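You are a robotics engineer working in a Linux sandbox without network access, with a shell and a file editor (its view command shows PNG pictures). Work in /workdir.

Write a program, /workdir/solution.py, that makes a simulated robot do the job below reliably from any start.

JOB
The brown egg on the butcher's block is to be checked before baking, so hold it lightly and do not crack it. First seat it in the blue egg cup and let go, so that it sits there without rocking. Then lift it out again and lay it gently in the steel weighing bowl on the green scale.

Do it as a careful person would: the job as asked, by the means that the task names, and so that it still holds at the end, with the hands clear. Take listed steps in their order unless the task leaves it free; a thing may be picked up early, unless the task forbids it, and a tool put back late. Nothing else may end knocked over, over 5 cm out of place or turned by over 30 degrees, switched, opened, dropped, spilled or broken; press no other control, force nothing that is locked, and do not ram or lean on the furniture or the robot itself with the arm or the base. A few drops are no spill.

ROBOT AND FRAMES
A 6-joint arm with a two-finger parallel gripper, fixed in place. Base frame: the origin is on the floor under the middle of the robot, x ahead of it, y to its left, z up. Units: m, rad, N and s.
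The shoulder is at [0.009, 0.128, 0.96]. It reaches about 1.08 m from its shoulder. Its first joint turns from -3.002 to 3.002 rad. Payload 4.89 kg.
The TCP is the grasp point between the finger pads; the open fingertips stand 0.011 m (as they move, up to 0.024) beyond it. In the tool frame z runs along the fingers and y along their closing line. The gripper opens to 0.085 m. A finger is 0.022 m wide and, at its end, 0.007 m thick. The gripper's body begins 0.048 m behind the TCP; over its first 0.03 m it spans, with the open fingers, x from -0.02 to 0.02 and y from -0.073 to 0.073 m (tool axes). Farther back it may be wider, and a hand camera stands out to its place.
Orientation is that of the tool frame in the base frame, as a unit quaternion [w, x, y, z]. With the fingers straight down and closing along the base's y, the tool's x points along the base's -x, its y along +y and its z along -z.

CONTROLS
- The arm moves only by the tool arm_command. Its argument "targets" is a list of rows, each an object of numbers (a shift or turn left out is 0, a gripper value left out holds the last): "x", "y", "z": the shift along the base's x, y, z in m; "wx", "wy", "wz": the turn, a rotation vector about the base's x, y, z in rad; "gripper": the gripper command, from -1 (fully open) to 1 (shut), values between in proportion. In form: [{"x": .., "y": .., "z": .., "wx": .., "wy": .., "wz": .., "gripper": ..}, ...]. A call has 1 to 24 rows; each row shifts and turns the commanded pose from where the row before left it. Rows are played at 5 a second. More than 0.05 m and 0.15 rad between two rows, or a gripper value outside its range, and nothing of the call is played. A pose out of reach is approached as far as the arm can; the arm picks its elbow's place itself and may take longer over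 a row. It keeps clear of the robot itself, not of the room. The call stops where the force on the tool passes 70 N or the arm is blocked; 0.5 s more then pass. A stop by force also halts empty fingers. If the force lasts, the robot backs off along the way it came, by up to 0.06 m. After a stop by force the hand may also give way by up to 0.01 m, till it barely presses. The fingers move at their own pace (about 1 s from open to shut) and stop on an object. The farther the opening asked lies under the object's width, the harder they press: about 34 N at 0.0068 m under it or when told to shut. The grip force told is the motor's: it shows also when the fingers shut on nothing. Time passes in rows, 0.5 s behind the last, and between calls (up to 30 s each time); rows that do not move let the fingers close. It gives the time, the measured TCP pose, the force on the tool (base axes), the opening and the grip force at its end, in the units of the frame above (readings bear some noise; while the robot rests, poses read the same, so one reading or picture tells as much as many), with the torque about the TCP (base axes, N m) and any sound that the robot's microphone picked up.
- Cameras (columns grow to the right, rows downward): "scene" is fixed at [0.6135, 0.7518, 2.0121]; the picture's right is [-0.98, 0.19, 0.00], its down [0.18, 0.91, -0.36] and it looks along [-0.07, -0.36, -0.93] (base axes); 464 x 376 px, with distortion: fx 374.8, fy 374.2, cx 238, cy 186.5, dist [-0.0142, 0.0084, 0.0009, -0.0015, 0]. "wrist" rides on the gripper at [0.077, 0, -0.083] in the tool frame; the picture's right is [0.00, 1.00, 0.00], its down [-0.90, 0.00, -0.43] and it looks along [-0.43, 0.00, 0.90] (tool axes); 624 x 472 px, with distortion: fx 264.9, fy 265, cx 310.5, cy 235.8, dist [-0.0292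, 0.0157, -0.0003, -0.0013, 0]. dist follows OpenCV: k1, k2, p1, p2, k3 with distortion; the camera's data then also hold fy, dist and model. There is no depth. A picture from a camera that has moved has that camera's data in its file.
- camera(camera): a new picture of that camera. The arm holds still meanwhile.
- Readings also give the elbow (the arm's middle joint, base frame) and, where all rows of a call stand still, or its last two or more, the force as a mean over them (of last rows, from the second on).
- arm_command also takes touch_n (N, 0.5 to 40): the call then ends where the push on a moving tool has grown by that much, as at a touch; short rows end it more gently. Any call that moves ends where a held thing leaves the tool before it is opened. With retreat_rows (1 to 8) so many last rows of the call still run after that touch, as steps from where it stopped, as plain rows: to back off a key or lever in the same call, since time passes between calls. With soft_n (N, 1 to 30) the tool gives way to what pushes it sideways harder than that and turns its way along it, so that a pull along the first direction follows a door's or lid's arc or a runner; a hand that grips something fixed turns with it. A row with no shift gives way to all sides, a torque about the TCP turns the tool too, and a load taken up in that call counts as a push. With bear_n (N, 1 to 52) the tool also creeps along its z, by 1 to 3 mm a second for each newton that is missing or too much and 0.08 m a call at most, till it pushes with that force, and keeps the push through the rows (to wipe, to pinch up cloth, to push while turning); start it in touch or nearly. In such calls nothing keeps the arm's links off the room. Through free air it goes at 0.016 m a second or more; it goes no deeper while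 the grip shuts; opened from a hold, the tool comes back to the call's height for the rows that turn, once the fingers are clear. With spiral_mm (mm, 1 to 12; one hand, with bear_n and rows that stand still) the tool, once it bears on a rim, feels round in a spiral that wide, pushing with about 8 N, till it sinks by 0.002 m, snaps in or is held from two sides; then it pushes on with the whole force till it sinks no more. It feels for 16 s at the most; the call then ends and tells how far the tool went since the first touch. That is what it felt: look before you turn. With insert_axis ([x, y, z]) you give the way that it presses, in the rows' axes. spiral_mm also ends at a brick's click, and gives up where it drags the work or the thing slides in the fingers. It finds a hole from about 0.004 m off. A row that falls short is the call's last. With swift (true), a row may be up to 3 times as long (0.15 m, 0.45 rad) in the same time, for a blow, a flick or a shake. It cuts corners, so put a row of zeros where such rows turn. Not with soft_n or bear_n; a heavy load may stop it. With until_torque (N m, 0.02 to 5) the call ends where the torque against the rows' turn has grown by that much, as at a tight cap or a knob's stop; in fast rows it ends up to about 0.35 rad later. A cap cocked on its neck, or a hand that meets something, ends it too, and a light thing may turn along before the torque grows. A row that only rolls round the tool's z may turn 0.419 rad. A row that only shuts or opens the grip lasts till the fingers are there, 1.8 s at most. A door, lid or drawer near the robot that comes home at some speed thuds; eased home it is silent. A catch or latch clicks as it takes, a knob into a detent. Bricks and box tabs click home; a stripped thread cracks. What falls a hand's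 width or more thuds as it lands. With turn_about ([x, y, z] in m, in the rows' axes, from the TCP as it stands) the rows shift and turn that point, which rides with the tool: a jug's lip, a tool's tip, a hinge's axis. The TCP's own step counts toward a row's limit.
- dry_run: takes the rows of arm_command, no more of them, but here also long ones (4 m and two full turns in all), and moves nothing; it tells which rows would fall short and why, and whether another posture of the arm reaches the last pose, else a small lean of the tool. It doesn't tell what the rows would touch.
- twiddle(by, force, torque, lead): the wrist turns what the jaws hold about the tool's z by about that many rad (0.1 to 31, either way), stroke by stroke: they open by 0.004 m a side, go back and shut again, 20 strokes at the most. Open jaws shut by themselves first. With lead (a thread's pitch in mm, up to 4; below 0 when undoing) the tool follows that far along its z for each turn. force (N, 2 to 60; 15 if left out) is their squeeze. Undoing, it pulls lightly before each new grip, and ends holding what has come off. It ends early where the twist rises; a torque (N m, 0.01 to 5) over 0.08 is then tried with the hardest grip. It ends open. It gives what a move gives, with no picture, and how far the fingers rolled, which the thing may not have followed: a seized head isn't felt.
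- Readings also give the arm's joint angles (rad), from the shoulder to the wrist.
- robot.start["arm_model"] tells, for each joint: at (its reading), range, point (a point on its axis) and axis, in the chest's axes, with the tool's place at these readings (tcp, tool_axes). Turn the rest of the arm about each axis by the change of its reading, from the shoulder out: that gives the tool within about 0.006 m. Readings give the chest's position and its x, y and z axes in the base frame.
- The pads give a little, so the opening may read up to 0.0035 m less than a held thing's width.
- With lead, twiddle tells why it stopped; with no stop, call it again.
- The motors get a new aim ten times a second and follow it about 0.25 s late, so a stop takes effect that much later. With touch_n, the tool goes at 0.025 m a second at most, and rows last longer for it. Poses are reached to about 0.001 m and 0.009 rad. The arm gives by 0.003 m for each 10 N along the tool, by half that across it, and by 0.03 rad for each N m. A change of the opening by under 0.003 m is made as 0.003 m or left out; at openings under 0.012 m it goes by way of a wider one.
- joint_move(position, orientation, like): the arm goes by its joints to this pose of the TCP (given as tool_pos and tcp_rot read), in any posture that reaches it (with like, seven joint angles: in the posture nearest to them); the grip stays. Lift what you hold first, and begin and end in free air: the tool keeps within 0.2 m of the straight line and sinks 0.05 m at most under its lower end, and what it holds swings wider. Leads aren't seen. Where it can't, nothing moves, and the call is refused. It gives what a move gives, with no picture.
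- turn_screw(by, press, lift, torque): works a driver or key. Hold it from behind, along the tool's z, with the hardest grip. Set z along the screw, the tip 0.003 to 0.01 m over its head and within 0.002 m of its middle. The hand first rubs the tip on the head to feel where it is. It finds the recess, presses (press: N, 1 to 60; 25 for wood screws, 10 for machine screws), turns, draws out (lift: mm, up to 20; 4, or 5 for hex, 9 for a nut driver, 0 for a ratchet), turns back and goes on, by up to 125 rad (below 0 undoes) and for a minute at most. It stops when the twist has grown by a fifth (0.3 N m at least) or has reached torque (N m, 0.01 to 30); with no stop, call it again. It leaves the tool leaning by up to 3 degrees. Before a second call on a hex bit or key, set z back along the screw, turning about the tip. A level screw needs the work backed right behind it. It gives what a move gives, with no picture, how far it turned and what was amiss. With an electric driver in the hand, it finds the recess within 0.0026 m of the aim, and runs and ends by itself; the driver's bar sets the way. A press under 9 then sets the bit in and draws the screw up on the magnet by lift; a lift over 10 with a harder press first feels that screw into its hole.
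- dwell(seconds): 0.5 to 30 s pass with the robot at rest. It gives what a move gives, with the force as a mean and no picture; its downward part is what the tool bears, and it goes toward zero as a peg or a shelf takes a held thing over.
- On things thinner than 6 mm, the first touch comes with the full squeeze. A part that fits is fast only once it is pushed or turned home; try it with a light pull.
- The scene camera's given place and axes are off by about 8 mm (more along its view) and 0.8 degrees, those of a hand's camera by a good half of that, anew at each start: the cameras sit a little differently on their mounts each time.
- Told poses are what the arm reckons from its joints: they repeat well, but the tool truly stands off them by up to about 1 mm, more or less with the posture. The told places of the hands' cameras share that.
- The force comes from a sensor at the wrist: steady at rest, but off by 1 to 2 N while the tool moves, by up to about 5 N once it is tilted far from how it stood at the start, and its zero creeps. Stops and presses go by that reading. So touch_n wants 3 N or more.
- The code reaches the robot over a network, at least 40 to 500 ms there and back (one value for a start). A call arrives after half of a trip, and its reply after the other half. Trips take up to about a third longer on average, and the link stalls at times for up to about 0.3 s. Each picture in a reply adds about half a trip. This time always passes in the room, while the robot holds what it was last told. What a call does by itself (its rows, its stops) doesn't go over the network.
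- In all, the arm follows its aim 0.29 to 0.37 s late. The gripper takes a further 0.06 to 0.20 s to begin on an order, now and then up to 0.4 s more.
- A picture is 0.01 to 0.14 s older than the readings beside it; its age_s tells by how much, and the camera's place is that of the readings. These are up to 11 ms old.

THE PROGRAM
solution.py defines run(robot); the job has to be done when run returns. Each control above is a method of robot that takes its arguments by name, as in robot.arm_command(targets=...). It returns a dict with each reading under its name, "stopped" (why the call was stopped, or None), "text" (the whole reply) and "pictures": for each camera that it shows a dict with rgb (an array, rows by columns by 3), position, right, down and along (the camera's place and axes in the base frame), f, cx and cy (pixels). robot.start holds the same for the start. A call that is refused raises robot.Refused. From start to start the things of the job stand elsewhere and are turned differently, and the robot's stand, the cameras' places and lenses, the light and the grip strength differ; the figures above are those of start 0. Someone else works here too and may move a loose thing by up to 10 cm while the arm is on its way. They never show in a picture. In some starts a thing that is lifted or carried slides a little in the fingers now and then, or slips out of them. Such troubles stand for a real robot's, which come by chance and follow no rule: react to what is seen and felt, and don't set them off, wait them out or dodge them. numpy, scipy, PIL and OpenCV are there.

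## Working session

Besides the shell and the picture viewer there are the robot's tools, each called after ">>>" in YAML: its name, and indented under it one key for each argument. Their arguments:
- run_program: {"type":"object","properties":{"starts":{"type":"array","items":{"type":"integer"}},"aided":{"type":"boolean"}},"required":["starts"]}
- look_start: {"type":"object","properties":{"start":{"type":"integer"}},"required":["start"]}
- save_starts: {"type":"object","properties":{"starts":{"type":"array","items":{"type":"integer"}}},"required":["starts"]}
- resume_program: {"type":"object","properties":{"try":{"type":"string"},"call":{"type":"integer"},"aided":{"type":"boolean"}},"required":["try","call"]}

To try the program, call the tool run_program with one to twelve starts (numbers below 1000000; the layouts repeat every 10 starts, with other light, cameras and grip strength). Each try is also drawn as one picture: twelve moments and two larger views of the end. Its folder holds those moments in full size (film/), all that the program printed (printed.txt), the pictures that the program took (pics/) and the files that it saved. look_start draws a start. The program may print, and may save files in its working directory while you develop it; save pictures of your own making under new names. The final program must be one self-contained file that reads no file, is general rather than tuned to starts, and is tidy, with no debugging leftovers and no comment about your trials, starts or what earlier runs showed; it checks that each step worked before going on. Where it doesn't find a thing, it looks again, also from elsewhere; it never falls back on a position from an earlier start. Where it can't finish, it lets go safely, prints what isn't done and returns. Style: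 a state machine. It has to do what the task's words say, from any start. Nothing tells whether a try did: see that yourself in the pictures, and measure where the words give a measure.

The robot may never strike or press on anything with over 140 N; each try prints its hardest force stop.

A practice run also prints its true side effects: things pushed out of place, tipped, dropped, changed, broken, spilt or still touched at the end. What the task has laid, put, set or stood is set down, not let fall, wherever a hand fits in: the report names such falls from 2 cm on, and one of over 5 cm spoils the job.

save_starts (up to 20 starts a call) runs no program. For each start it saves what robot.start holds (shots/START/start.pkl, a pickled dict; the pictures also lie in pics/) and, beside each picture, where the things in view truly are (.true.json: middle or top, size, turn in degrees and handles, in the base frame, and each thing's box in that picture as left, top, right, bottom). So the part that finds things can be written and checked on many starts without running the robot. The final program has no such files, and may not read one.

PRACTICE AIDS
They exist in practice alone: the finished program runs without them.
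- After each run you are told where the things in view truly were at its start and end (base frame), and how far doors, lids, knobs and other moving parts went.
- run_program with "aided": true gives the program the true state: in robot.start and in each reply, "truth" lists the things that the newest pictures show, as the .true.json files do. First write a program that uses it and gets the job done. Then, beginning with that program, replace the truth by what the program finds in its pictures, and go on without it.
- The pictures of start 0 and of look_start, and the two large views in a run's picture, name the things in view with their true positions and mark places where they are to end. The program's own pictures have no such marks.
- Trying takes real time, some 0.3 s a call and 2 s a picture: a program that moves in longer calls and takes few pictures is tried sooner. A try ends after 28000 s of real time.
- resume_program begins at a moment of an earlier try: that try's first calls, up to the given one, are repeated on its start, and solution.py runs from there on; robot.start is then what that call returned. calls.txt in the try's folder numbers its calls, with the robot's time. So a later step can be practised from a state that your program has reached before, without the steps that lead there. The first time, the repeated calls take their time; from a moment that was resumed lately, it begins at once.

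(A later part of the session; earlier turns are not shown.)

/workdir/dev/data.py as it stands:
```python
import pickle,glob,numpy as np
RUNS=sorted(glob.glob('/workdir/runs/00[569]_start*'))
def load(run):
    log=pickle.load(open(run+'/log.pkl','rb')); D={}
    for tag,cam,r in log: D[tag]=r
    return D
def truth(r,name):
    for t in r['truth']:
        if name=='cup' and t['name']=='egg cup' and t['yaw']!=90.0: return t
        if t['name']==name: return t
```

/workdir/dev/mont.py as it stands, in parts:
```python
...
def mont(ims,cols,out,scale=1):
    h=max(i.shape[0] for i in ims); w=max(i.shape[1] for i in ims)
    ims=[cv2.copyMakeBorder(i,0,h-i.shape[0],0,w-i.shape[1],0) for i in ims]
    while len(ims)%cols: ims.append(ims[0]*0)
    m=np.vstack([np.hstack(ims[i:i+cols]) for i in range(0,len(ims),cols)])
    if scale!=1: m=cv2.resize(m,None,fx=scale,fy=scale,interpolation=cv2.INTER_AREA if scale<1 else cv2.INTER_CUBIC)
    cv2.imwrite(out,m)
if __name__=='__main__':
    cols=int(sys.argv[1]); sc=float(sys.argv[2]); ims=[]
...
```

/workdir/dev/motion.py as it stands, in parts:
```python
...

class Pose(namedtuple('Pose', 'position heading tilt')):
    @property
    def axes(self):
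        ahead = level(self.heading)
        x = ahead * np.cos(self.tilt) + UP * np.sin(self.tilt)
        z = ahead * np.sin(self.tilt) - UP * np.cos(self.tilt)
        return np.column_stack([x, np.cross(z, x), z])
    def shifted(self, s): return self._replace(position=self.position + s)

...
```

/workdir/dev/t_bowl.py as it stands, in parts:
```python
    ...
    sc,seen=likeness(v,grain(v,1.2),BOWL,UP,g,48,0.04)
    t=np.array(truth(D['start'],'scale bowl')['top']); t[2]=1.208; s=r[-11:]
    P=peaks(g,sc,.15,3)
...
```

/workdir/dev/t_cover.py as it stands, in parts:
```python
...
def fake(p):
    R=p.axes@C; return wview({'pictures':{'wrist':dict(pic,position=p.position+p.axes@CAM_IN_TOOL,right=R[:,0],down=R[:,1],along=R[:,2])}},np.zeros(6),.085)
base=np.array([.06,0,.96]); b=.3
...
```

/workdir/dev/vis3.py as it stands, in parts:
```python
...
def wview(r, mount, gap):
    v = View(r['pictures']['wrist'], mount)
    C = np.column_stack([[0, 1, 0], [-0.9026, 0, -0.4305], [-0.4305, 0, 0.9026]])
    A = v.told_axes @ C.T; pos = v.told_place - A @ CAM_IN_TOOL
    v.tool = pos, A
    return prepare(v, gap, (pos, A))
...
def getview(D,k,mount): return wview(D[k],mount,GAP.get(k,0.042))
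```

View /workdir/v/m.png

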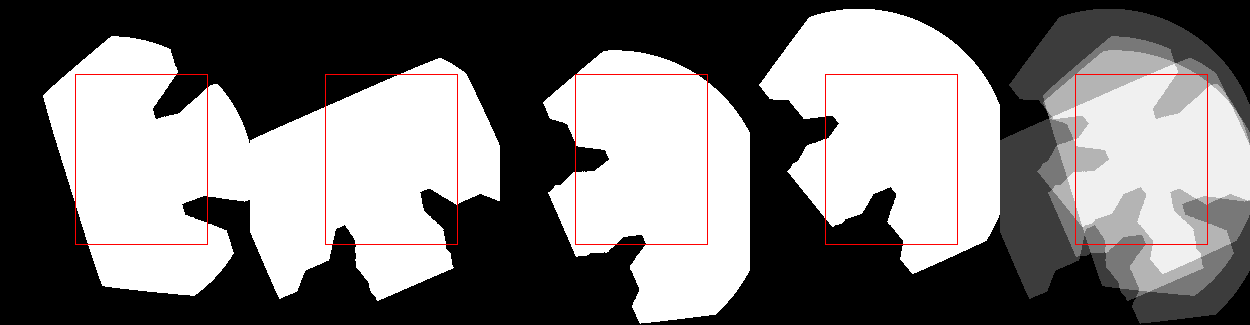

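```bash
cd /workdir/dev; cat > part1.py <<'E'
"""Seat the brown egg in the blue egg cup, let go, then lay it in the steel weighing bowl.

Things are found by matching the outlines of their shapes to the edges in the pictures. The
wrist camera's place on the hand and the height of the block are worked out at each start.
Units are metres, radians and newtons; places are in the robot's base frame.
"""
import itertools
from collections import Counter, namedtuple

import cv2
import numpy as np
from scipy.ndimage import gaussian_filter1d
from scipy.optimize import least_squares
from scipy.spatial.transform import Rotation

UP = np.array([0.0, 0.0, 1.0])

# The robot.
SHOULDER = np.array([0.06, 0.0, 0.96])   # where the first two joint axes cross
ARM_REACH = 0.795                        # shoulder to first wrist joint, elbow still bent
ARM_OFFSET = 0.134                       # of the wrist from the plane of the arm
WRIST_LENGTH = 0.1
HAND_LENGTH = 0.242
ROLL_LIMIT = 2.95
FULL_GAP = 0.085
FINGERTIP = 0.0215                       # beyond the TCP with an egg between the fingers
PAD_HALF_WIDTH = 0.011

# The things.
EGG_WIDTH, EGG_LENGTH, EGG_TAPER = 0.042, 0.057, 0.12
EGG_WAIST = 0.0033                       # from the middle to the widest part, toward the blunt end
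EGG_LIES_AT = np.radians(98)             # its axis from the vertical when it lies on its side
CUP_RADIUS, CUP_HEIGHT = 0.0236, 0.048
SEAT_HEIGHT = 0.012                      # the middle of the seated egg over the cup's rim
BOWL_RADIUS, BOWL_DEPTH = 0.1225, 0.068

# The handling.
WIDE_GAP, NEAR_GAP, HOLD_GAP = 0.062, 0.045, 0.039
TOUCH = 3.0
HOVER = 0.055
CARRY_HEIGHT = 0.1                       # the egg's middle over the block
LOOK_TILT = LAY_TILT = np.radians(40)
EASY_TURN = np.radians(12)               # heading less bearing with the camera on the far side
HUB_BEARING, HUB_RADIUS = 0.3, 0.62      # open space ahead of the robot, for large turns
SURVEY_HEIGHT = SHOULDER[2] + 0.33


class Trouble(Exception):
    """A step did not go as planned."""


class EggLost(Trouble):
    """The egg is no longer between the fingers."""


# ---------------------------------------------------------------------------------- geometry

def unit(vectors):
    return vectors / np.linalg.norm(vectors, axis=-1, keepdims=True)


def level(angle):
    return np.array([np.cos(angle), np.sin(angle), 0.0])


def wrap(angle):
    return (angle + np.pi) % (2 * np.pi) - np.pi


def bearing(point):
    return np.arctan2(point[1] - SHOULDER[1], point[0] - SHOULDER[0])


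def apart(a, b):
    """Distance as seen from above."""
    return np.linalg.norm((a - b)[..., :2], axis=-1)


def at_height(point, z):
    return np.array([point[0], point[1], z])


def lean(axis):
    return np.arccos(np.clip(axis[2], -1, 1))


class Pose(namedtuple('Pose', 'position heading tilt')):
    """A tool pose with a level closing line.

    The camera's side of the hand faces the heading; a positive tilt swings the fingers from
    straight down toward it.
    """

    @property
    def axes(self):
        ahead, cos, sin = level(self.heading), np.cos(self.tilt), np.sin(self.tilt)
        return np.column_stack([ahead * cos + UP * sin, level(self.heading - np.pi / 2),
                                ahead * sin - UP * cos])

    @property
    def unwound(self):
        """The heading, counted from the end of the last joint's range."""
        end = bearing(self.position) - 0.2
        return end + (self.heading - end) % (2 * np.pi)

    def at(self, position):
        return self._replace(position=position)

    def shifted(self, shift):
        return self.at(self.position + shift)

    def raised_to(self, z):
        return self.at(at_height(self.position, max(z, self.position[2])))

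    def reachable(self):
        x, _, z = self.axes.T
        wrist = self.position - HAND_LENGTH * z
        first = bearing(wrist) - np.arcsin(min(ARM_OFFSET / apart(wrist, SHOULDER), 1))
        link = unit(np.cross(z, level(first + np.pi / 2)))
        span = wrist - WRIST_LENGTH * link - SHOULDER
        return (0.3 < np.hypot(span @ level(first), span[2]) < ARM_REACH
                and np.arccos(np.clip(-link @ x, -1, 1)) < ROLL_LIMIT)

    def way_to(self, goal, step=0.035, turn=0.12):
        swing, nod = goal.unwound - self.unwound, goal.tilt - self.tilt
        shift = goal.position - self.position
        count = int(max(np.linalg.norm(shift) / step, np.hypot(swing, nod) / turn)) + 1
        return [Pose(self.position + s * shift, self.heading + s * swing, self.tilt + s * nod)
                for s in np.arange(1, count + 1) / count]


# ------------------------------------------------------------------------------------ shapes

# A shape is turned from a profile of (radius, height) points; a body is a shape's place.
Shape = namedtuple('Shape', 'profile has_colour')
Body = namedtuple('Body', 'centre axis score', defaults=(UP, 0.0))


def is_brown(colours):
    red, green, blue = np.median(colours, axis=0) + 8
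    return 0.36 * red < green < 0.95 * red and blue < green + 2


def is_blue(colours):
    red, green, blue = colours.T
    return np.mean((blue > 1.25 * red + 4) & (blue > 1.05 * green)) > 0.3


def egg_profile():
    t = np.sin(np.linspace(-np.pi / 2, np.pi / 2, 121))
    return np.column_stack([EGG_WIDTH / 2 * np.sqrt(1 - t * t) * (1 - EGG_TAPER * t),
                            EGG_LENGTH / 2 * t])


EGG = Shape(egg_profile(), is_brown)
CUP = Shape(np.array([[CUP_RADIUS, -0.0005], [0.0185, -0.024], [0.0205, -CUP_HEIGHT]]), is_blue)
BOWL = Shape(np.array([[BOWL_RADIUS, 0.0]]), lambda colours: True)


def farthest(shape, axis, directions):
    """The shape's points that lie farthest along the directions, from its centre."""
    along = directions @ axis
    across = directions - along[..., None] * axis
    size = np.linalg.norm(across, axis=-1) + 1e-9
    best = shape.profile[np.argmax(np.stack([size, along], -1) @ shape.profile.T, -1)]
    return across * (best[..., 0] / size)[..., None] + best[..., 1, None] * axis


def egg_height(axis):
    """How high the egg's middle is over a level surface that it touches."""
    return -farthest(EGG, axis, -UP)[2]


def outline(view, shape, centres, axis, count):
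    """Points on the outline that the view sees, and the outward normals there."""
    sight = (centres - view.place)[..., None, :]
    distance = np.linalg.norm(sight, axis=-1, keepdims=True)
    sight = sight / distance
    first = unit(np.cross(view.axes[:, 1], sight))
    turns = np.arange(count)[:, None] * 2 * np.pi / count
    normals = ring = np.cos(turns) * first + np.sin(turns) * np.cross(sight, first)
    for _ in range(3):
        points = farthest(shape, axis, normals)
        slope = (points * ring).sum(-1, keepdims=True) / (
            distance + (points * sight).sum(-1, keepdims=True))
        normals = unit(ring - slope * sight)
    return centres[..., None, :] + farthest(shape, axis, normals), normals


# ------------------------------------------------------------------------------------ vision

def sample(image, pixels):
    rows = pixels.reshape(-1, pixels.shape[-2], 2).astype(np.float32)
    parts = [cv2.remap(image, rows[i:i + 30000], None, cv2.INTER_LINEAR,
                       borderMode=cv2.BORDER_REPLICATE) for i in range(0, len(rows), 30000)]
    return np.concatenate(parts).reshape(pixels.shape[:-1] + image.shape[2:])


class View:
    """A picture with its camera. The mount is the shift and turn that correct the camera."""

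    def __init__(self, picture, mount=np.zeros(6)):
        self.rgb = np.ascontiguousarray(picture['rgb'], np.uint8)
        self.focal = np.array([picture['f'], picture.get('fy', picture['f'])])
        self.middle = np.array([picture['cx'], picture['cy']])
        self.lens = np.array(picture.get('dist', np.zeros(5)), float)
        self.told_place = np.array(picture['position'], float)
        self.told_axes = Rotation.from_matrix(
            np.column_stack([picture[k] for k in ('right', 'down', 'along')])).as_matrix()
        self.remount(mount)
        smooth = cv2.GaussianBlur(self.rgb.astype(np.float32), (0, 0), 0.7)
        red, green, blue = cv2.split(np.log(smooth + 25))
        self.tones = cv2.merge([(red + green + blue) / 3, 1.5 * (red - blue),
                                2 * (2 * green - red - blue)])   # lightness, warmth, greenness
        self.shown = np.zeros(red.shape, np.float32)
        self.shown[3:-3, 3:-3] = 1

    def remount(self, mount):
        self.place = self.told_place + self.told_axes @ mount[:3]
        self.axes = self.told_axes @ Rotation.from_rotvec(mount[3:]).as_matrix()

    def project(self, points):
        local = (points - self.place) @ self.axes
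        x, y = np.moveaxis(np.clip(local[..., :2] / np.maximum(local[..., 2:], 1e-3), -2, 2), -1, 0)
        k1, k2, p1, p2, k3 = self.lens
        r = x * x + y * y
        bend = 1 + r * (k1 + r * (k2 + r * k3))
        return self.middle + self.focal * np.stack(
            [x * bend + 2 * p1 * x * y + p2 * (r + 2 * x * x),
             y * bend + 2 * p2 * x * y + p1 * (r + 2 * y * y)], -1)

    def on_level(self, pixels, z):
        """Where the pixels' rays come down to a height."""
        flat = (pixels.reshape(-1, 1, 2) - self.middle) / self.focal
        ideal = cv2.undistortPoints(flat, np.eye(3), self.lens)[:, 0]
        rays = np.column_stack([ideal, np.ones(len(ideal))]) @ self.axes.T
        return self.place + rays * (z - self.place[2]) / np.minimum(rays[:, 2:], -1e-3)

    def pixel_size(self, point):
        return np.linalg.norm(point - self.place) / self.focal[0]

    def shows(self, pixels):
        return sample(self.shown, pixels) > 0.99

    def hide(self, corners):
        hull = cv2.convexHull(self.project(corners).round().astype(np.int32))
        cv2.fillConvexPoly(self.shown, hull, 0)

    def edge_field(self, blur):
        """Each pixel's edge direction (as a doubled angle), and whether it is shown."""
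        dx, dy = cv2.Sobel(self.tones, -1, 1, 0) / 8, cv2.Sobel(self.tones, -1, 0, 1) / 8
        xx, xy, yy = (dx * dx).sum(2), (dx * dy).sum(2), (dy * dy).sum(2)
        weight = self.shown / (xx + yy + 0.02 ** 2)
        field = cv2.merge([(xx - yy) * weight, 2 * xy * weight, self.shown])
        return cv2.GaussianBlur(field, (0, 0), blur)


def calibrate(views):
    """The camera's mount and the block's height under which the views' wood grain agrees."""
    sift = cv2.SIFT_create(2500, contrastThreshold=0.02, enable_precise_upscale=True)
    even = cv2.createCLAHE(3.0, (6, 6))
    marks = [sift.detectAndCompute(even.apply(cv2.cvtColor(view.rgb, cv2.COLOR_RGB2GRAY)),
                                   view.shown.astype(np.uint8)) for view in views]
    marked = [(view, *mark) for view, mark in zip(views, marks) if len(mark[0]) > 10]
    pairs = []
    for (one, keys, codes), (two, other_keys, other_codes) in itertools.combinations(marked, 2):
        good = [best for best, second in cv2.BFMatcher().knnMatch(codes, other_codes, k=2)
                if best.distance < 0.8 * second.distance]
        if good:
            pairs.append((one, two, np.array([keys[m.queryIdx].pt for m in good]),
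                          np.array([other_keys[m.trainIdx].pt for m in good])))

    def misses(z):
        return [apart(one.on_level(a, z), two.on_level(b, z)) for one, two, a, b in pairs]

    def errors(guess, kept):
        for view in views:
            view.remount(guess[:6])
        slips = [(two.project(one.on_level(a[keep], guess[6])) - b[keep]).ravel()
                 for (one, two, a, b), keep in zip(pairs, kept) if keep.any()]
        return np.concatenate(slips + [guess[:3] / 0.01, guess[3:6] / 0.02])

    heights = SHOULDER[2] + np.arange(-0.45, 0.2, 0.005)
    votes = [sum(np.exp(-(miss / 0.02) ** 2).sum() for miss in misses(z)) for z in heights]
    guess = np.append(np.zeros(6), heights[np.argmax(votes)])
    for gate in (0.03, 0.006, 0.002):
        kept = [miss < gate for miss in misses(guess[6])]
        if sum(keep.sum() for keep in kept) < 60:
            raise Trouble('the pictures do not show enough of the block')
        guess = least_squares(errors, guess, args=(kept,), loss='soft_l1', f_scale=0.4,
                              x_scale=0.01).x
        errors(guess, kept)
    return guess[:6], guess[6]


def likeness(views, shape, centres, axis, blur=0.8, count=24):
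    """For each centre, how closely edges follow the shape's outline: 0 by chance, 1 at best."""
    agreed, seen = np.zeros(len(centres)), np.zeros(len(centres))
    for view in views:
        pixels = view.project(centres)
        inside = np.flatnonzero(((pixels > 0) & (pixels < view.rgb.shape[1::-1])).all(1))
        if not inside.size:
            continue
        # Centres that are close together share one outline.
        cell = np.linalg.norm(centres[inside] - view.place, axis=1).min() / 15
        cells = np.rint(centres[inside] / [cell, cell, cell / 4]) @ [1, 2 ** 12, 2 ** 24]
        _, first, member = np.unique(cells, return_index=True, return_inverse=True)
        points, normals = outline(view, shape, centres[inside[first]], axis, count)
        ring = view.project(points)
        onward = view.project(points + 1e-3 * np.cross(normals, unit(points - view.place))) - ring
        doubled = 2 * np.arctan2(onward[..., 1], onward[..., 0]).astype(np.float32)
        ring = (ring - pixels[inside[first], None]).astype(np.float32)
        found = sample(view.edge_field(blur), pixels[inside, None].astype(np.float32) + ring[member])
        agreed[inside] -= (found[..., 0] * np.cos(doubled)[member]
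                           + found[..., 1] * np.sin(doubled)[member]).mean(1)
        seen[inside] += found[..., 2].mean(1)
    return agreed / np.maximum(seen, 0.5 + 0.25 * len(views))


def refine(views, shape, body, shifts, swing=0.0, above=-np.inf):
    """Fit a body to the edges near its outline.

    The rows of shifts, and swing, say how far it is likely to be off. Parts of the outline
    lower than above are left out.
    """
    count = 96

    def edges(view, body, offsets):
        points, normals = outline(view, shape, body.centre, body.axis, count)
        pixels = view.project(points[:, None] + normals[:, None] * offsets[:, None])
        step = np.linalg.norm(pixels[:, 1] - pixels[:, 0], axis=1).mean() + 1e-3
        tones = gaussian_filter1d(sample(view.tones, pixels), 1, axis=0, mode='wrap')
        change = gaussian_filter1d(tones, np.clip(0.7 / step, 0.7, 8), axis=1, order=1) / step
        if shape is CUP:
            size = np.maximum(change[..., 1] + 0.5 * change[..., 0], 0)
        else:
            size = np.linalg.norm(change, axis=-1)
        shown = view.shows(pixels) & (points[:, 2:] > above)
        return points, normals, size / (size + 0.03), shown, step

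    # First try all shifts on a lattice.
    spans = 2 * np.linalg.norm(shifts, axis=1)
    pitch = max(min(view.pixel_size(body.centre) for view in views), spans.max() / 12)
    lattice = np.stack(np.meshgrid(*[np.arange(-(span // pitch), span // pitch + 1) * 2 * pitch / span
                                     for span in spans]), -1).reshape(-1, 3)
    offsets = np.arange(-40, 41) * pitch / 2
    votes = np.zeros(len(lattice))
    for view in views:
        _, normals, strength, shown, step = edges(view, body, offsets)
        ridges = strength - gaussian_filter1d(strength, min(4 / step, 20), axis=1)
        index = np.rint(lattice @ shifts @ normals.T * 2 / pitch).astype(int) + 40
        votes += gaussian_filter1d(ridges * shown, 1, axis=1)[
            np.arange(count), np.clip(index, 0, 80)].mean(1)
    state = np.append(lattice[np.argmax(votes * (1 - 0.01 * (lattice ** 2).sum(1)))], [0, 0])

    # Then draw the outline to the nearest edges.
    pivots = np.linalg.svd(body.axis[None])[2][1:] * swing

    def placed(state):
        return Body(body.centre + state[:3] @ shifts,
                    Rotation.from_rotvec(state[3:] @ pivots).apply(body.axis))

    steps = np.arange(-32, 33) / 4
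    for window in (4, 3, 2, 1.5, 1.5):
        now, stiffness, pull = placed(state), np.eye(5), -state
        for view in views:
            size = view.pixel_size(now.centre)
            points, normals, strength, shown, _ = edges(view, now, steps * size)
            crest = np.ones_like(shown)
            for side in (1, -1):
                crest &= (strength >= np.roll(strength, side, 1)) & np.roll(shown, side, 1)
            worth = crest * strength * np.exp(-0.5 * (steps / window) ** 2)
            levers = np.cross(points - now.centre, normals)
            slopes = np.column_stack([normals @ shifts.T, levers @ pivots.T]) / size
            weighted = slopes.T * worth.max(1) / 2
            stiffness, pull = stiffness + weighted @ slopes, pull + weighted @ steps[worth.argmax(1)]
        state = state + np.linalg.solve(stiffness, pull)
    centre, axis, _ = placed(state)
    return Body(centre, axis, likeness(views, shape, centre[None], axis, count=count)[0])


def coloured(views, shape, body):
    """Whether the body has the shape's colour in most of the views that show it."""
    verdicts = []
    for view in views:
        rays = outline(view, shape, body.centre, body.axis, 24)[0] - body.centre
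        pixels = view.project(body.centre + rays * np.array([0.3, 0.55, 0.75, 0.9])[:, None, None])
        colours = sample(view.rgb, pixels)[view.shows(pixels)].astype(float)
        if len(colours) > 40:
            verdicts.append(shape.has_colour(colours))
    return 2 * sum(verdicts) > len(verdicts)


def search(views, shape, trials, shifts, swing=0.0, blur=0.8):
    """The likeliest bodies, best first. Each trial is an array of centres with one axis."""
    width = shape.profile[:, 0].max()
    peaks = []
    for centres, axis in trials:
        scores = likeness(views, shape, centres, axis, blur)
        for _ in range(8):
            best = scores.argmax()
            peaks.append(Body(centres[best], axis, scores[best]))
            scores[np.linalg.norm(centres - centres[best], axis=1) < width] = -1
    peaks.sort(key=lambda body: -body.score)
    found = []
    for peak in peaks:
        rivals = sum(np.linalg.norm(peak.centre - body.centre) < width for body in found)
        if len(found) < 12 and rivals < 4 and peak.score > 0.25 and coloured(views, shape, peak):
            found.append(refine(views, shape, peak, shifts, swing))
    return sorted(found, key=lambda body: -body.score)


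def patch(middle, radius, pitch):
    """A level lattice of points round a middle."""
    ticks = np.arange(-radius, radius, pitch)
    points = np.stack(np.meshgrid(ticks, ticks, 0.0), -1).reshape(-1, 3)
    return middle + points[np.linalg.norm(points, axis=1) < radius]


def search_eggs(views, middle, radius):
    """Eggs that stand or lie on the level surface round a middle."""
    spots = patch(middle, radius, 1.8 * min(view.pixel_size(middle) for view in views))
    axes = [UP] + [UP * np.cos(EGG_LIES_AT) + level(turn) * np.sin(EGG_LIES_AT)
                   for turn in np.arange(12) * np.pi / 6]
    trials = [(spots + UP * egg_height(axis), axis) for axis in axes]
    return search(views, EGG, trials, np.diag([0.002, 0.002, 0.0005]), swing=0.05)


def search_cups(views, middle, radius):
    """Blue cups that stand on the level surface round a middle."""
    spots = patch(middle, radius, 1.8 * min(view.pixel_size(middle) for view in views))
    return search(views, CUP, [(spots + UP * CUP_HEIGHT, UP)], np.diag([0.002, 0.002, 0.0005]))


def search_bowls(view, table):
    """Bowl rims anywhere in one view, at any height that a scale may have."""
    rows, columns = view.shown.shape
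    pixels = np.stack(np.meshgrid(np.arange(0.0, columns, 3), np.arange(0.0, rows, 3)), -1)
    depths = (view.place[2] - table - 0.06) * 0.975 ** np.arange(60)
    centres = np.concatenate([view.on_level(pixels, view.place[2] - depth) for depth in depths
                              if view.place[2] - depth < table + 0.4])
    centres = centres[apart(centres, SHOULDER) < 1.1]
    distance = view.place[2] - table
    return search([view], BOWL, [(centres, UP)], np.diag([0.01, 0.01, 0.02]) * distance, blur=1.5)
E
cat > t_p1.py <<'E'
from data import *; from part1 import *; import time,sys
import vis3
np.set_printoptions(precision=0,suppress=True,floatmode='fixed',sign=' ')
cal=pickle.load(open('cal.pkl','rb'))
def gv(D,k,m):
    v=View(D[k]['pictures']['wrist'],m); v.shown=vis3.getview(D,k,m).free; return v
def rep(L,t,tol=.01):
    good=[b for b in L if np.linalg.norm(b.centre-t)<tol]; bad=[b for b in L if np.linalg.norm(b.centre-t)>=.025]
    ly=[b for b in L if np.linalg.norm(b.centre-t)<.025 and lean(b.axis)>.8]
    return ('%.2f/%2.0f'%(good[0].score,np.degrees(lean(good[0].axis))) if good else ' ---   ')+(' ly%.2f'%ly[0].score if ly else '')+(' x%.2f'%bad[0].score if bad else ' x    ')
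if __name__=='__main__':
  for r in RUNS:
    D=load(r); x=cal[r]; m=x[:6]; t0=time.time(); s=r[-7:]
    e=np.array(truth(D['start'],'egg')['centre']); c=at_height(truth(D['start'],'cup')['centre'],.968); b=at_height(truth(D['start'],'scale bowl')['top'],1.208)
    V=[gv(D,k,m) for k in('s0','s1','s2')]; hub=np.array([.7,.2,x[6]])
    s+=' E '+rep(search_eggs(V,hub,.5),e); t1=time.time()
    for k in('e0','e1'): s+=' | '+rep(search_eggs([gv(D,k,m)],at_height(e,x[6]),.13),e)
    s+=' C '+rep(search_cups(V,hub,.5),c)
    for k in('c0','h1'): s+=' | '+rep(search_cups([gv(D,k,m)],at_height(c,x[6]),.13),c)
    t2=time.time()
    s+=' B '+rep(search_bowls(View(D['start']['pictures']['scene']),x[6]),b,.04)
    for k in('b1',): s+=' | '+rep(search_bowls(gv(D,k,m),x[6]),b)
    print(s,'%.0f %.0f %.0f'%(t1-t0,t2-t1,time.time()-t2),flush=True)
E
python3 t_p1.py
```

```text
start20 E 0.71/ 2 ly0.72 x0.60 | 0.78/ 3 ly0.54 x0.55 | 0.83/ 2 ly0.63 x0.41 C 0.88/ 0 x     | 0.88/ 0 x     | 0.89/ 0 x     B 0.68/ 0 x0.70 | 0.80/ 0 x0.43 4 2 7
start25 E 0.71/ 2 ly0.69 x0.54 | 0.79/ 1 ly0.55 x0.50 | 0.86/ 3 ly0.61 x0.41 C 0.91/ 0 x     | 0.89/ 0 x     | 0.95/ 0 x     B 0.78/ 0 x0.48 | 0.82/ 0 x0.43 4 2 8
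start26 E 0.71/ 3 ly0.66 x0.63 | 0.78/ 3 ly0.60 x0.52 | 0.90/ 2 ly0.87 x0.39 C 0.95/ 0 x     | 0.95/ 0 x     | 0.95/ 0 x     B 0.75/ 0 x0.37 | 0.80/ 0 x0.43 4 2 8
start21 E 0.83/ 2 ly0.58 x0.50 | 0.83/ 3 ly0.54 x0.47 | 0.86/ 3 ly0.83 x0.44 C 0.94/ 0 x     | 0.95/ 0 x     | 0.94/ 0 x     B 0.85/ 0 x0.46 | 0.80/ 0 x0.44 4 2 9
start22 E 0.68/ 7 ly0.64 x0.50 | 0.75/ 5 ly0.61 x0.34 | 0.78/ 6 ly0.52 x0.30 C 0.93/ 0 x     | 0.95/ 0 x     | 0.96/ 0 x     B 0.81/ 0 x0.56 | 0.77/ 0 x0.45 4 2 9
start23 E 0.83/ 3 ly0.69 x0.51 | 0.87/ 3 ly0.66 x0.40 | 0.90/ 2 ly0.86 x0.39 C 0.92/ 0 x     | 0.93/ 0 x     | 0.95/ 0 x     B 0.82/ 0 x0.42 | 0.84/ 0 x0.33 4 2 8
start24 E 0.86/ 7 ly0.73 x0.56 | 0.87/ 5 ly0.65 x0.44 | 0.91/ 5 ly0.56 x0.36 C 0.93/ 0 x     | 0.95/ 0 x     | 0.95/ 0 x     B 0.80/ 0 x0.47 | 0.83/ 0 x0.45 4 2 9
start27 E 0.80/ 5 ly0.63 x0.53 | 0.81/ 3 ly0.53 x0.45 | 0.88/ 3 ly0.57 x0.37 C 0.90/ 0 x0.42 | 0.89/ 0 x     | 0.93/ 0 x     B 0.74/ 0 x0.51 | 0.84/ 0 x0.43 4 3 8
start28 E 0.72/ 2 ly0.70 x0.65 | 0.83/ 3 ly0.64 x0.53 | 0.91/ 4 ly0.68 x0.43 C 0.94/ 0 x     | 0.93/ 0 x     | 0.96/ 0 x     B 0.79/ 0 x0.44 | 0.81/ 0 x0.43 4 2 9
start29 E 0.78/ 3 ly0.76 x0.51 | 0.86/ 3 ly0.70 x0.60 | 0.94/ 2 ly0.68 x0.31 C 0.96/ 0 x     | 0.94/ 0 x     | 0.94/ 0 x     B 0.74/ 0 x0.49 | 0.85/ 0 x0.41 4 2 8
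start30 E 0.72/ 4 ly0.72 x0.56 | 0.84/ 5 ly0.70 x0.50 | 0.91/ 4 ly0.64 x0.43 C 0.92/ 0 x     | 0.94/ 0 x     | 0.95/ 0 x     B 0.72/ 0 x0.56 | 0.86/ 0 x0.40 4 2 7
start35 E 0.70/ 2 ly0.68 x0.57 | 0.81/ 1 ly0.61 x0.48 | 0.89/ 3 ly0.59 x0.36 C 0.93/ 0 x     | 0.90/ 0 x     | 0.95/ 0 x     B 0.80/ 0 x0.53 | 0.84/ 0 x0.41 4 2 8
start36 E 0.86/ 4 ly0.79 x0.53 | 0.89/ 4 ly0.68 x0.42 | 0.87/ 1 ly0.84 x0.37 C 0.95/ 0 x     | 0.97/ 0 x     | 0.96/ 0 x     B 0.79/ 0 x0.42 | 0.88/ 0 x0.44 4 2 7
start25 E 0.69/ 2 ly0.68 x0.54 | 0.79/ 1 ly0.55 x0.38 | 0.89/ 3 ly0.68 x0.46 C 0.92/ 0 x     | 0.91/ 0 x     | 0.95/ 0 x     B 0.78/ 0 x0.48 | 0.85/ 0 x0.44 4 2 8
start26 E 0.71/ 3 ly0.65 x0.62 | 0.78/ 2 ly0.61 x0.56 | 0.91/ 1 ly0.87 x0.39 C 0.95/ 0 x     | 0.95/ 0 x     | 0.96/ 0 x     B 0.75/ 0 x0.37 | 0.79/ 0 x0.44 4 2 7
start27 E 0.80/ 4 ly0.62 x0.53 | 0.81/ 3 ly0.50 x0.44 | 0.82/ 2 ly0.56 x0.37 C 0.90/ 0 x0.42 | 0.91/ 0 x     | 0.95/ 0 x     B 0.74/ 0 x0.51 | 0.85/ 0 x0.40 4 2 7
start41 E 0.85/ 3 ly0.63 x0.56 | 0.85/ 4 ly0.58 x0.52 | 0.87/ 1 ly0.84 x0.39 C 0.94/ 0 x     | 0.97/ 0 x     | 0.97/ 0 x     B 0.80/ 0 x0.51 | 0.88/ 0 x0.45 4 2 8
start42 E 0.68/ 4 ly0.65 x0.53 | 0.79/ 4 ly0.62 x0.43 | 0.87/ 2 ly0.82 x0.36 C 0.93/ 0 x     | 0.96/ 0 x     | 0.94/ 0 x     B 0.83/ 0 x0.43 | 0.81/ 0 x0.50 4 2 9
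start43 E 0.78/ 4 ly0.64 x0.53 | 0.83/ 2 ly0.65 x0.40 | 0.89/ 3 ly0.81 x0.39 C 0.92/ 0 x     | 0.94/ 0 x     | 0.94/ 0 x     B 0.77/ 0 x0.48 | 0.86/ 0 x0.42 4 2 8
start44 E 0.87/ 6 ly0.55 x0.50 | 0.79/ 5 ly0.49 x0.39 | 0.80/ 1 ly0.53 x0.31 C 0.90/ 0 x     | 0.91/ 0 x     | 0.93/ 0 x     B 0.84/ 0 x0.43 | 0.80/ 0 x0.36 4 2 7
start47 E 0.88/ 8 ly0.68 x0.56 | 0.83/ 5 ly0.59 x0.46 | 0.88/ 3 ly0.60 x0.39 C 0.93/ 0 x0.41 | 0.91/ 0 x     | 0.95/ 0 x     B 0.83/ 0 x0.60 | 0.88/ 0 x0.46 4 2 8
```

```bash
cd /workdir/dev; cat > t_false.py <<'E'
from t_p1 import *; from mont import mont
ims=[]
def crop(v,b,shape=EGG,S=130):
    px=v.project(outline(v,shape,b.centre,b.axis,24)[0]); m=px.mean(0); s=S/(3.4*np.linalg.norm(px-m,axis=1).mean())
    im=cv2.warpAffine(v.rgb[:,:,::-1],np.array([[s,0,S/2-s*m[0]],[0,s,S/2-s*m[1]]]),(S,S),flags=cv2.INTER_CUBIC)
    for p in (px-m)*s+S/2: cv2.circle(im,tuple(np.round(p).astype(int).tolist()),1,(0,255,0),-1)
    cv2.putText(im,'%.2f'%b.score,(2,12),0,.45,(0,255,255)); return im
if __name__=='__main__':
  for r in RUNS[:3]+RUNS[8:12]+RUNS[16:18]:
    D=load(r); x=cal[r]; m=x[:6]
    e=np.array(truth(D['start'],'egg')['centre'])
    V=[gv(D,k,m) for k in('s0','s1','s2')]; hub=np.array([.7,.2,x[6]])
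    L=search_eggs(V,hub,.5); bad=[b for b in L if np.linalg.norm(b.centre-e)>.025]
    for b in (L[0],bad[0]): ims+=[crop(v,b) for v in V]
    v=gv(D,'e0',m); L=search_eggs([v],at_height(e,x[6]),.13); bad=[b for b in L if np.linalg.norm(b.centre-e)>.025]
    ims+=[crop(v,b) for b in (L[0],bad[0],bad[-1])]
  mont(ims,9,'/workdir/v/m.png')
E
python3 t_false.py
```

```text
(no output)
```

View /workdir/v/m.png

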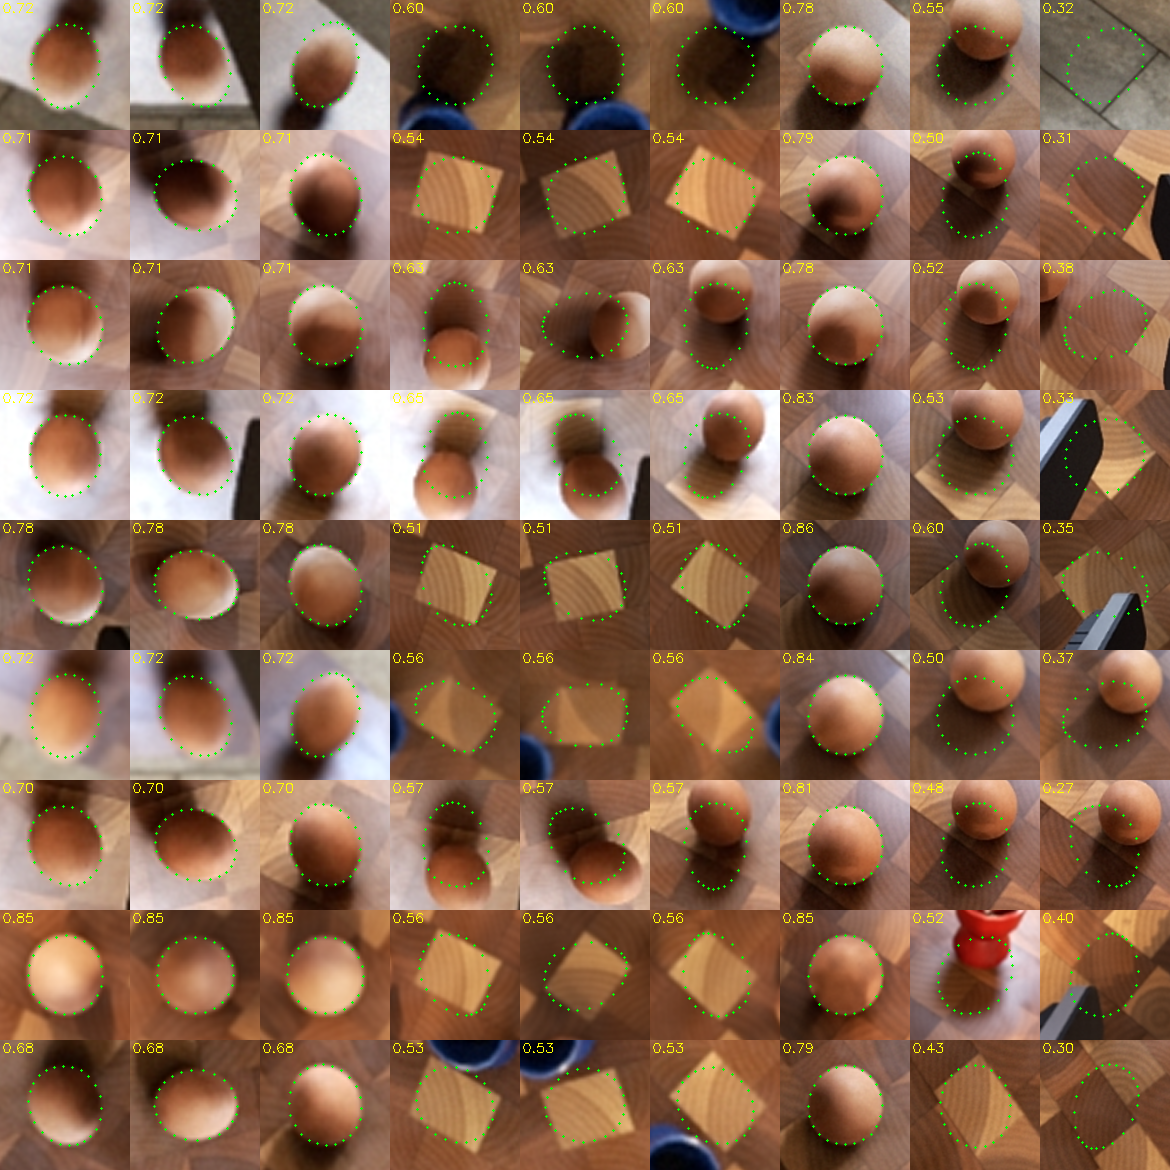

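```bash
cd /workdir/dev
cat > part2.py <<'E'


def cluttered(view, points):
    """Which points the view shows before something other than wood, glare or floor; which at all."""
    pixels = view.project(points)
    lightness, warmth, greenness = np.moveaxis(sample(view.tones, pixels), -1, 0)
    wood = (warmth > 0.5) & (np.abs(greenness) < 1.0)
    pale = (lightness > np.median(view.tones[..., 0])) & (warmth > -0.4) & (np.abs(greenness) < 0.5)
    return ~(wood | pale), view.shows(pixels)


# ------------------------------------------------------------------------------------- robot

class Arm:
    """Moves the tool in straight lines and looks after what the fingers hold."""

    def __init__(self, robot):
        self.robot = robot
        self.reading = robot.start
        self.asked_gap = FULL_GAP
        self.holding = False

    @property
    def axes(self):
        return Rotation.from_quat(np.roll(self.reading['tcp_rot'], -1)).as_matrix()

    @property
    def pose(self):
        x, y, z = self.axes.T
        return Pose(np.array(self.reading['tool_pos']), np.arctan2(y[0], -y[1]),
                    np.arctan2(x[2], -z[2]))

    @property
    def gap(self):
        return self.reading['finger_gap']

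    def wait(self, seconds):
        self.reading = self.robot.dwell(seconds=seconds)

    def set_gap(self, gap, rest=1):
        self.asked_gap = gap
        self.reading = self.robot.arm_command(
            targets=[{'gripper': float(1 - 2 * gap / FULL_GAP)}] + [{}] * rest)

    def feels_egg(self):
        return self.reading['gripper_force'] > 2 and 0.028 < self.gap < EGG_WIDTH + 0.003

    def mind_hold(self):
        """An egg that slides out shows its narrower part to the pads, so follow it in."""
        if self.feels_egg() and self.gap - self.asked_gap < 0.0016:
            self.set_gap(self.asked_gap - 0.003)
        if not self.feels_egg():
            self.holding = False
            raise EggLost('the egg has left the fingers')

    def follow(self, way, **options):
        """Go through the poses; false if something stopped the arm."""
        longest = 5 if self.holding and not options else 23
        for part in np.array_split(np.arange(len(way)), -(-len(way) // longest)):
            rows, position, axes = [], self.pose.position, self.axes
            for pose in (way[i] for i in part):
                turn = Rotation.from_matrix(pose.axes @ axes.T).as_rotvec()
                values = np.append(pose.position - position, turn).tolist()
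                rows.append(dict(zip(('x', 'y', 'z', 'wx', 'wy', 'wz'), values)))
                position, axes = pose.position, pose.axes
            self.reading = self.robot.arm_command(targets=rows + [{}], **options)
            stopped = self.reading['stopped']
            if self.holding:
                self.mind_hold()
            if stopped or np.linalg.norm(self.pose.position - position) > 0.01:
                return False
        return True

    def move(self, goal, step=0.03):
        if not self.follow(self.pose.way_to(goal, step)):
            raise Trouble(f'the arm fell short ({self.reading["stopped"]})')

    def settle(self, goal):
        """Move, then take out what is left of the arm's lag."""
        self.move(goal, step=0.015)
        self.move(goal)

    def feel_to(self, goal, step):
        """Move until the goal or a touch; true if it touched."""
        return not self.follow(self.pose.way_to(goal, step), touch_n=TOUCH)

    def rise(self, height):
        self.move(self.pose.shifted(UP * height), step=0.012)

    def travel(self, goal, height):
        """Cross to the goal no lower than a height; large turns are made at the hub."""
        start, end = self.pose.raised_to(height), goal.raised_to(height)
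        stops = [start, end, goal]
        large_turn = abs(end.unwound - start.unwound) > np.radians(100)
        if large_turn or not all(pose.reachable() for pose in start.way_to(end)):
            stops[1:1] = [start.at(hub(start.position[2])), end.at(hub(end.position[2]))]
        for stop in stops:
            if len(self.pose.way_to(stop, step=0.003, turn=0.02)) > 1:
                self.move(stop)


def hub(z, turn=0.0, radius=HUB_RADIUS):
    return at_height(SHOULDER + radius * level(HUB_BEARING + turn), z)


class Eye:
    """The wrist camera."""

    def __init__(self, robot, arm):
        self.robot, self.arm = robot, arm
        self.mount = np.zeros(6)
        self.views = []
        view = View(robot.start['pictures']['wrist'])
        self.place = arm.axes.T @ (view.place - arm.pose.position)
        self.sight = arm.axes.T @ view.axes[:, 2]

    def look(self):
        """A new view, with the gripper's own parts blanked out."""
        view = View(self.robot.camera(camera='wrist')['pictures']['wrist'], self.mount)
        half = self.arm.gap / 2
        tip = 0.024 - 0.013 * (self.arm.gap / FULL_GAP) ** 2.5
        for box in (((-0.012, 0.012), (half - 0.0005, half + 0.009), (tip - 0.04, tip + 0.001)),
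                    ((-0.02, 0.02), (half - 0.008, half + 0.02), (-0.05, tip - 0.04)),
                    ((-0.02, 0.02), (0.03, half + 0.035), (-0.075, -0.04)),
                    ((-0.02, 0.04), (0.0, 0.07), (-0.08, -0.07))):
            for side in (1, -1):
                corners = np.array(list(itertools.product(*box))) * [1, side, 1]
                view.hide(self.arm.pose.position + corners @ self.arm.axes.T)
        self.views.append(view)
        return view

    def vantage(self, point, distance, turn=0.0):
        """A pose that shows a point in the middle of the picture."""
        pose = Pose(point, bearing(point) + EASY_TURN + turn, LOOK_TILT)
        return pose.shifted(-pose.axes @ (self.place + distance * self.sight))


# ---------------------------------------------------------------------------------- planning

TILTS = np.radians(np.arange(-40, 46, 5))
TURNS = EASY_TURN + np.radians(np.arange(-10, 340, 10))
HAND_POINTS = np.array(
    [[0, side * y, z] for side in (1, -1) for y, z in ((0.035, 0.018), (0.05, 0.01), (0.075, -0.05))]
    + [[x, y, -0.08] for x in (-0.05, 0.08, 0.11) for y in (-0.04, 0.0, 0.04)])


def pitch_of(axis, heading):
    """How far an axis is swung from the vertical, in the sense of a tool's tilt."""
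    return np.arctan2(-axis @ level(heading), axis[2])


def grip_point(tilt):
    """Where the egg's widest part should be, in the tool frame, to meet the cup at this tilt.

    It lies as deep between the pads as their lowest corners, at the cup's rim, allow.
    """
    from_side = PAD_HALF_WIDTH - min(0.005, 0.017 * abs(tilt))
    from_tip = (SEAT_HEIGHT - EGG_WAIST - 0.001 - from_side * abs(np.sin(tilt))) / np.cos(tilt)
    return np.array([-np.sign(tilt) * (PAD_HALF_WIDTH - from_side), 0, FINGERTIP - from_tip])


def gripping(egg, pose, point):
    """The pose, moved so that the egg's widest part is at a point of the tool frame."""
    return pose.at(egg.centre - EGG_WAIST * egg.axis - pose.axes @ point)


def placing(held, pose, centre):
    """The pose, moved so that the held egg's middle is at a centre."""
    return pose.at(centre - pose.axes @ held.centre)


# ----------------------------------------------------------------------------------- the job

class Job:
    """The state machine: each state does one step, checks it and returns the next state."""

    MOST_VISITS = 7

    def __init__(self, robot):
        self.robot = robot
        self.arm = Arm(robot)
        self.eye = Eye(robot, self.arm)
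        self.table = None        # the block's height
        self.overview = []       # the newest views of the whole block
        self.cup = self.bowl = self.egg = None
        self.held = None         # the egg in the tool frame
        self.in_cup = False
        self.seatings = 0
        self.seated = self.laid = False

    def run(self):
        visits = Counter()
        state = self.survey
        while state:
            visits[state.__name__] += 1
            if visits[state.__name__] > self.MOST_VISITS:
                break
            try:
                state = state()
            except (Trouble, self.robot.Refused) as trouble:
                print(f'{state.__name__}: {trouble}')
                state = self.recover
        self.finish()

    # Finding things.

    def survey(self):
        self.look_over_block()
        self.eye.mount, self.table = calibrate(self.eye.views)
        return self.find_bowl

    def find_bowl(self):
        scene = View(self.robot.camera(camera='scene')['pictures']['scene'])
        guesses = [bowl.centre for bowl in search_bowls(scene, self.table)[:1]]
        guesses += [hub(SURVEY_HEIGHT - 0.1, turn, 0.75) for turn in (0.4, 0.8, -0.4, -0.8)]
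        for guess in guesses:
            for _ in range(2):
                self.arm.travel(self.before_bowl(guess), SURVEY_HEIGHT)
                bowls = search_bowls(self.eye.look(), self.table)
                if not bowls or bowls[0].score < 0.6:
                    break
                if np.linalg.norm(bowls[0].centre - guess) < 0.06:
                    self.bowl = bowls[0]
                    return self.find_cup
                guess = bowls[0].centre
        raise Trouble('the bowl is not to be seen')

    def find_cup(self):
        for guess in self.guesses(search_cups):
            self.cup = self.look_closely(search_cups, guess)
            if self.cup:
                return self.find_egg
        raise Trouble('the blue cup is not to be seen')

    def find_egg(self):
        self.in_cup = False
        for guess in self.guesses(search_eggs):
            self.egg = self.look_closely(search_eggs, guess)
            if self.egg:
                self.eye.mount, self.table = calibrate(self.eye.views[-10:] + self.eye.views[:4])
                return self.pick_up
        raise Trouble('the egg is not to be seen')
E
echo
```

```text
(no output)
```

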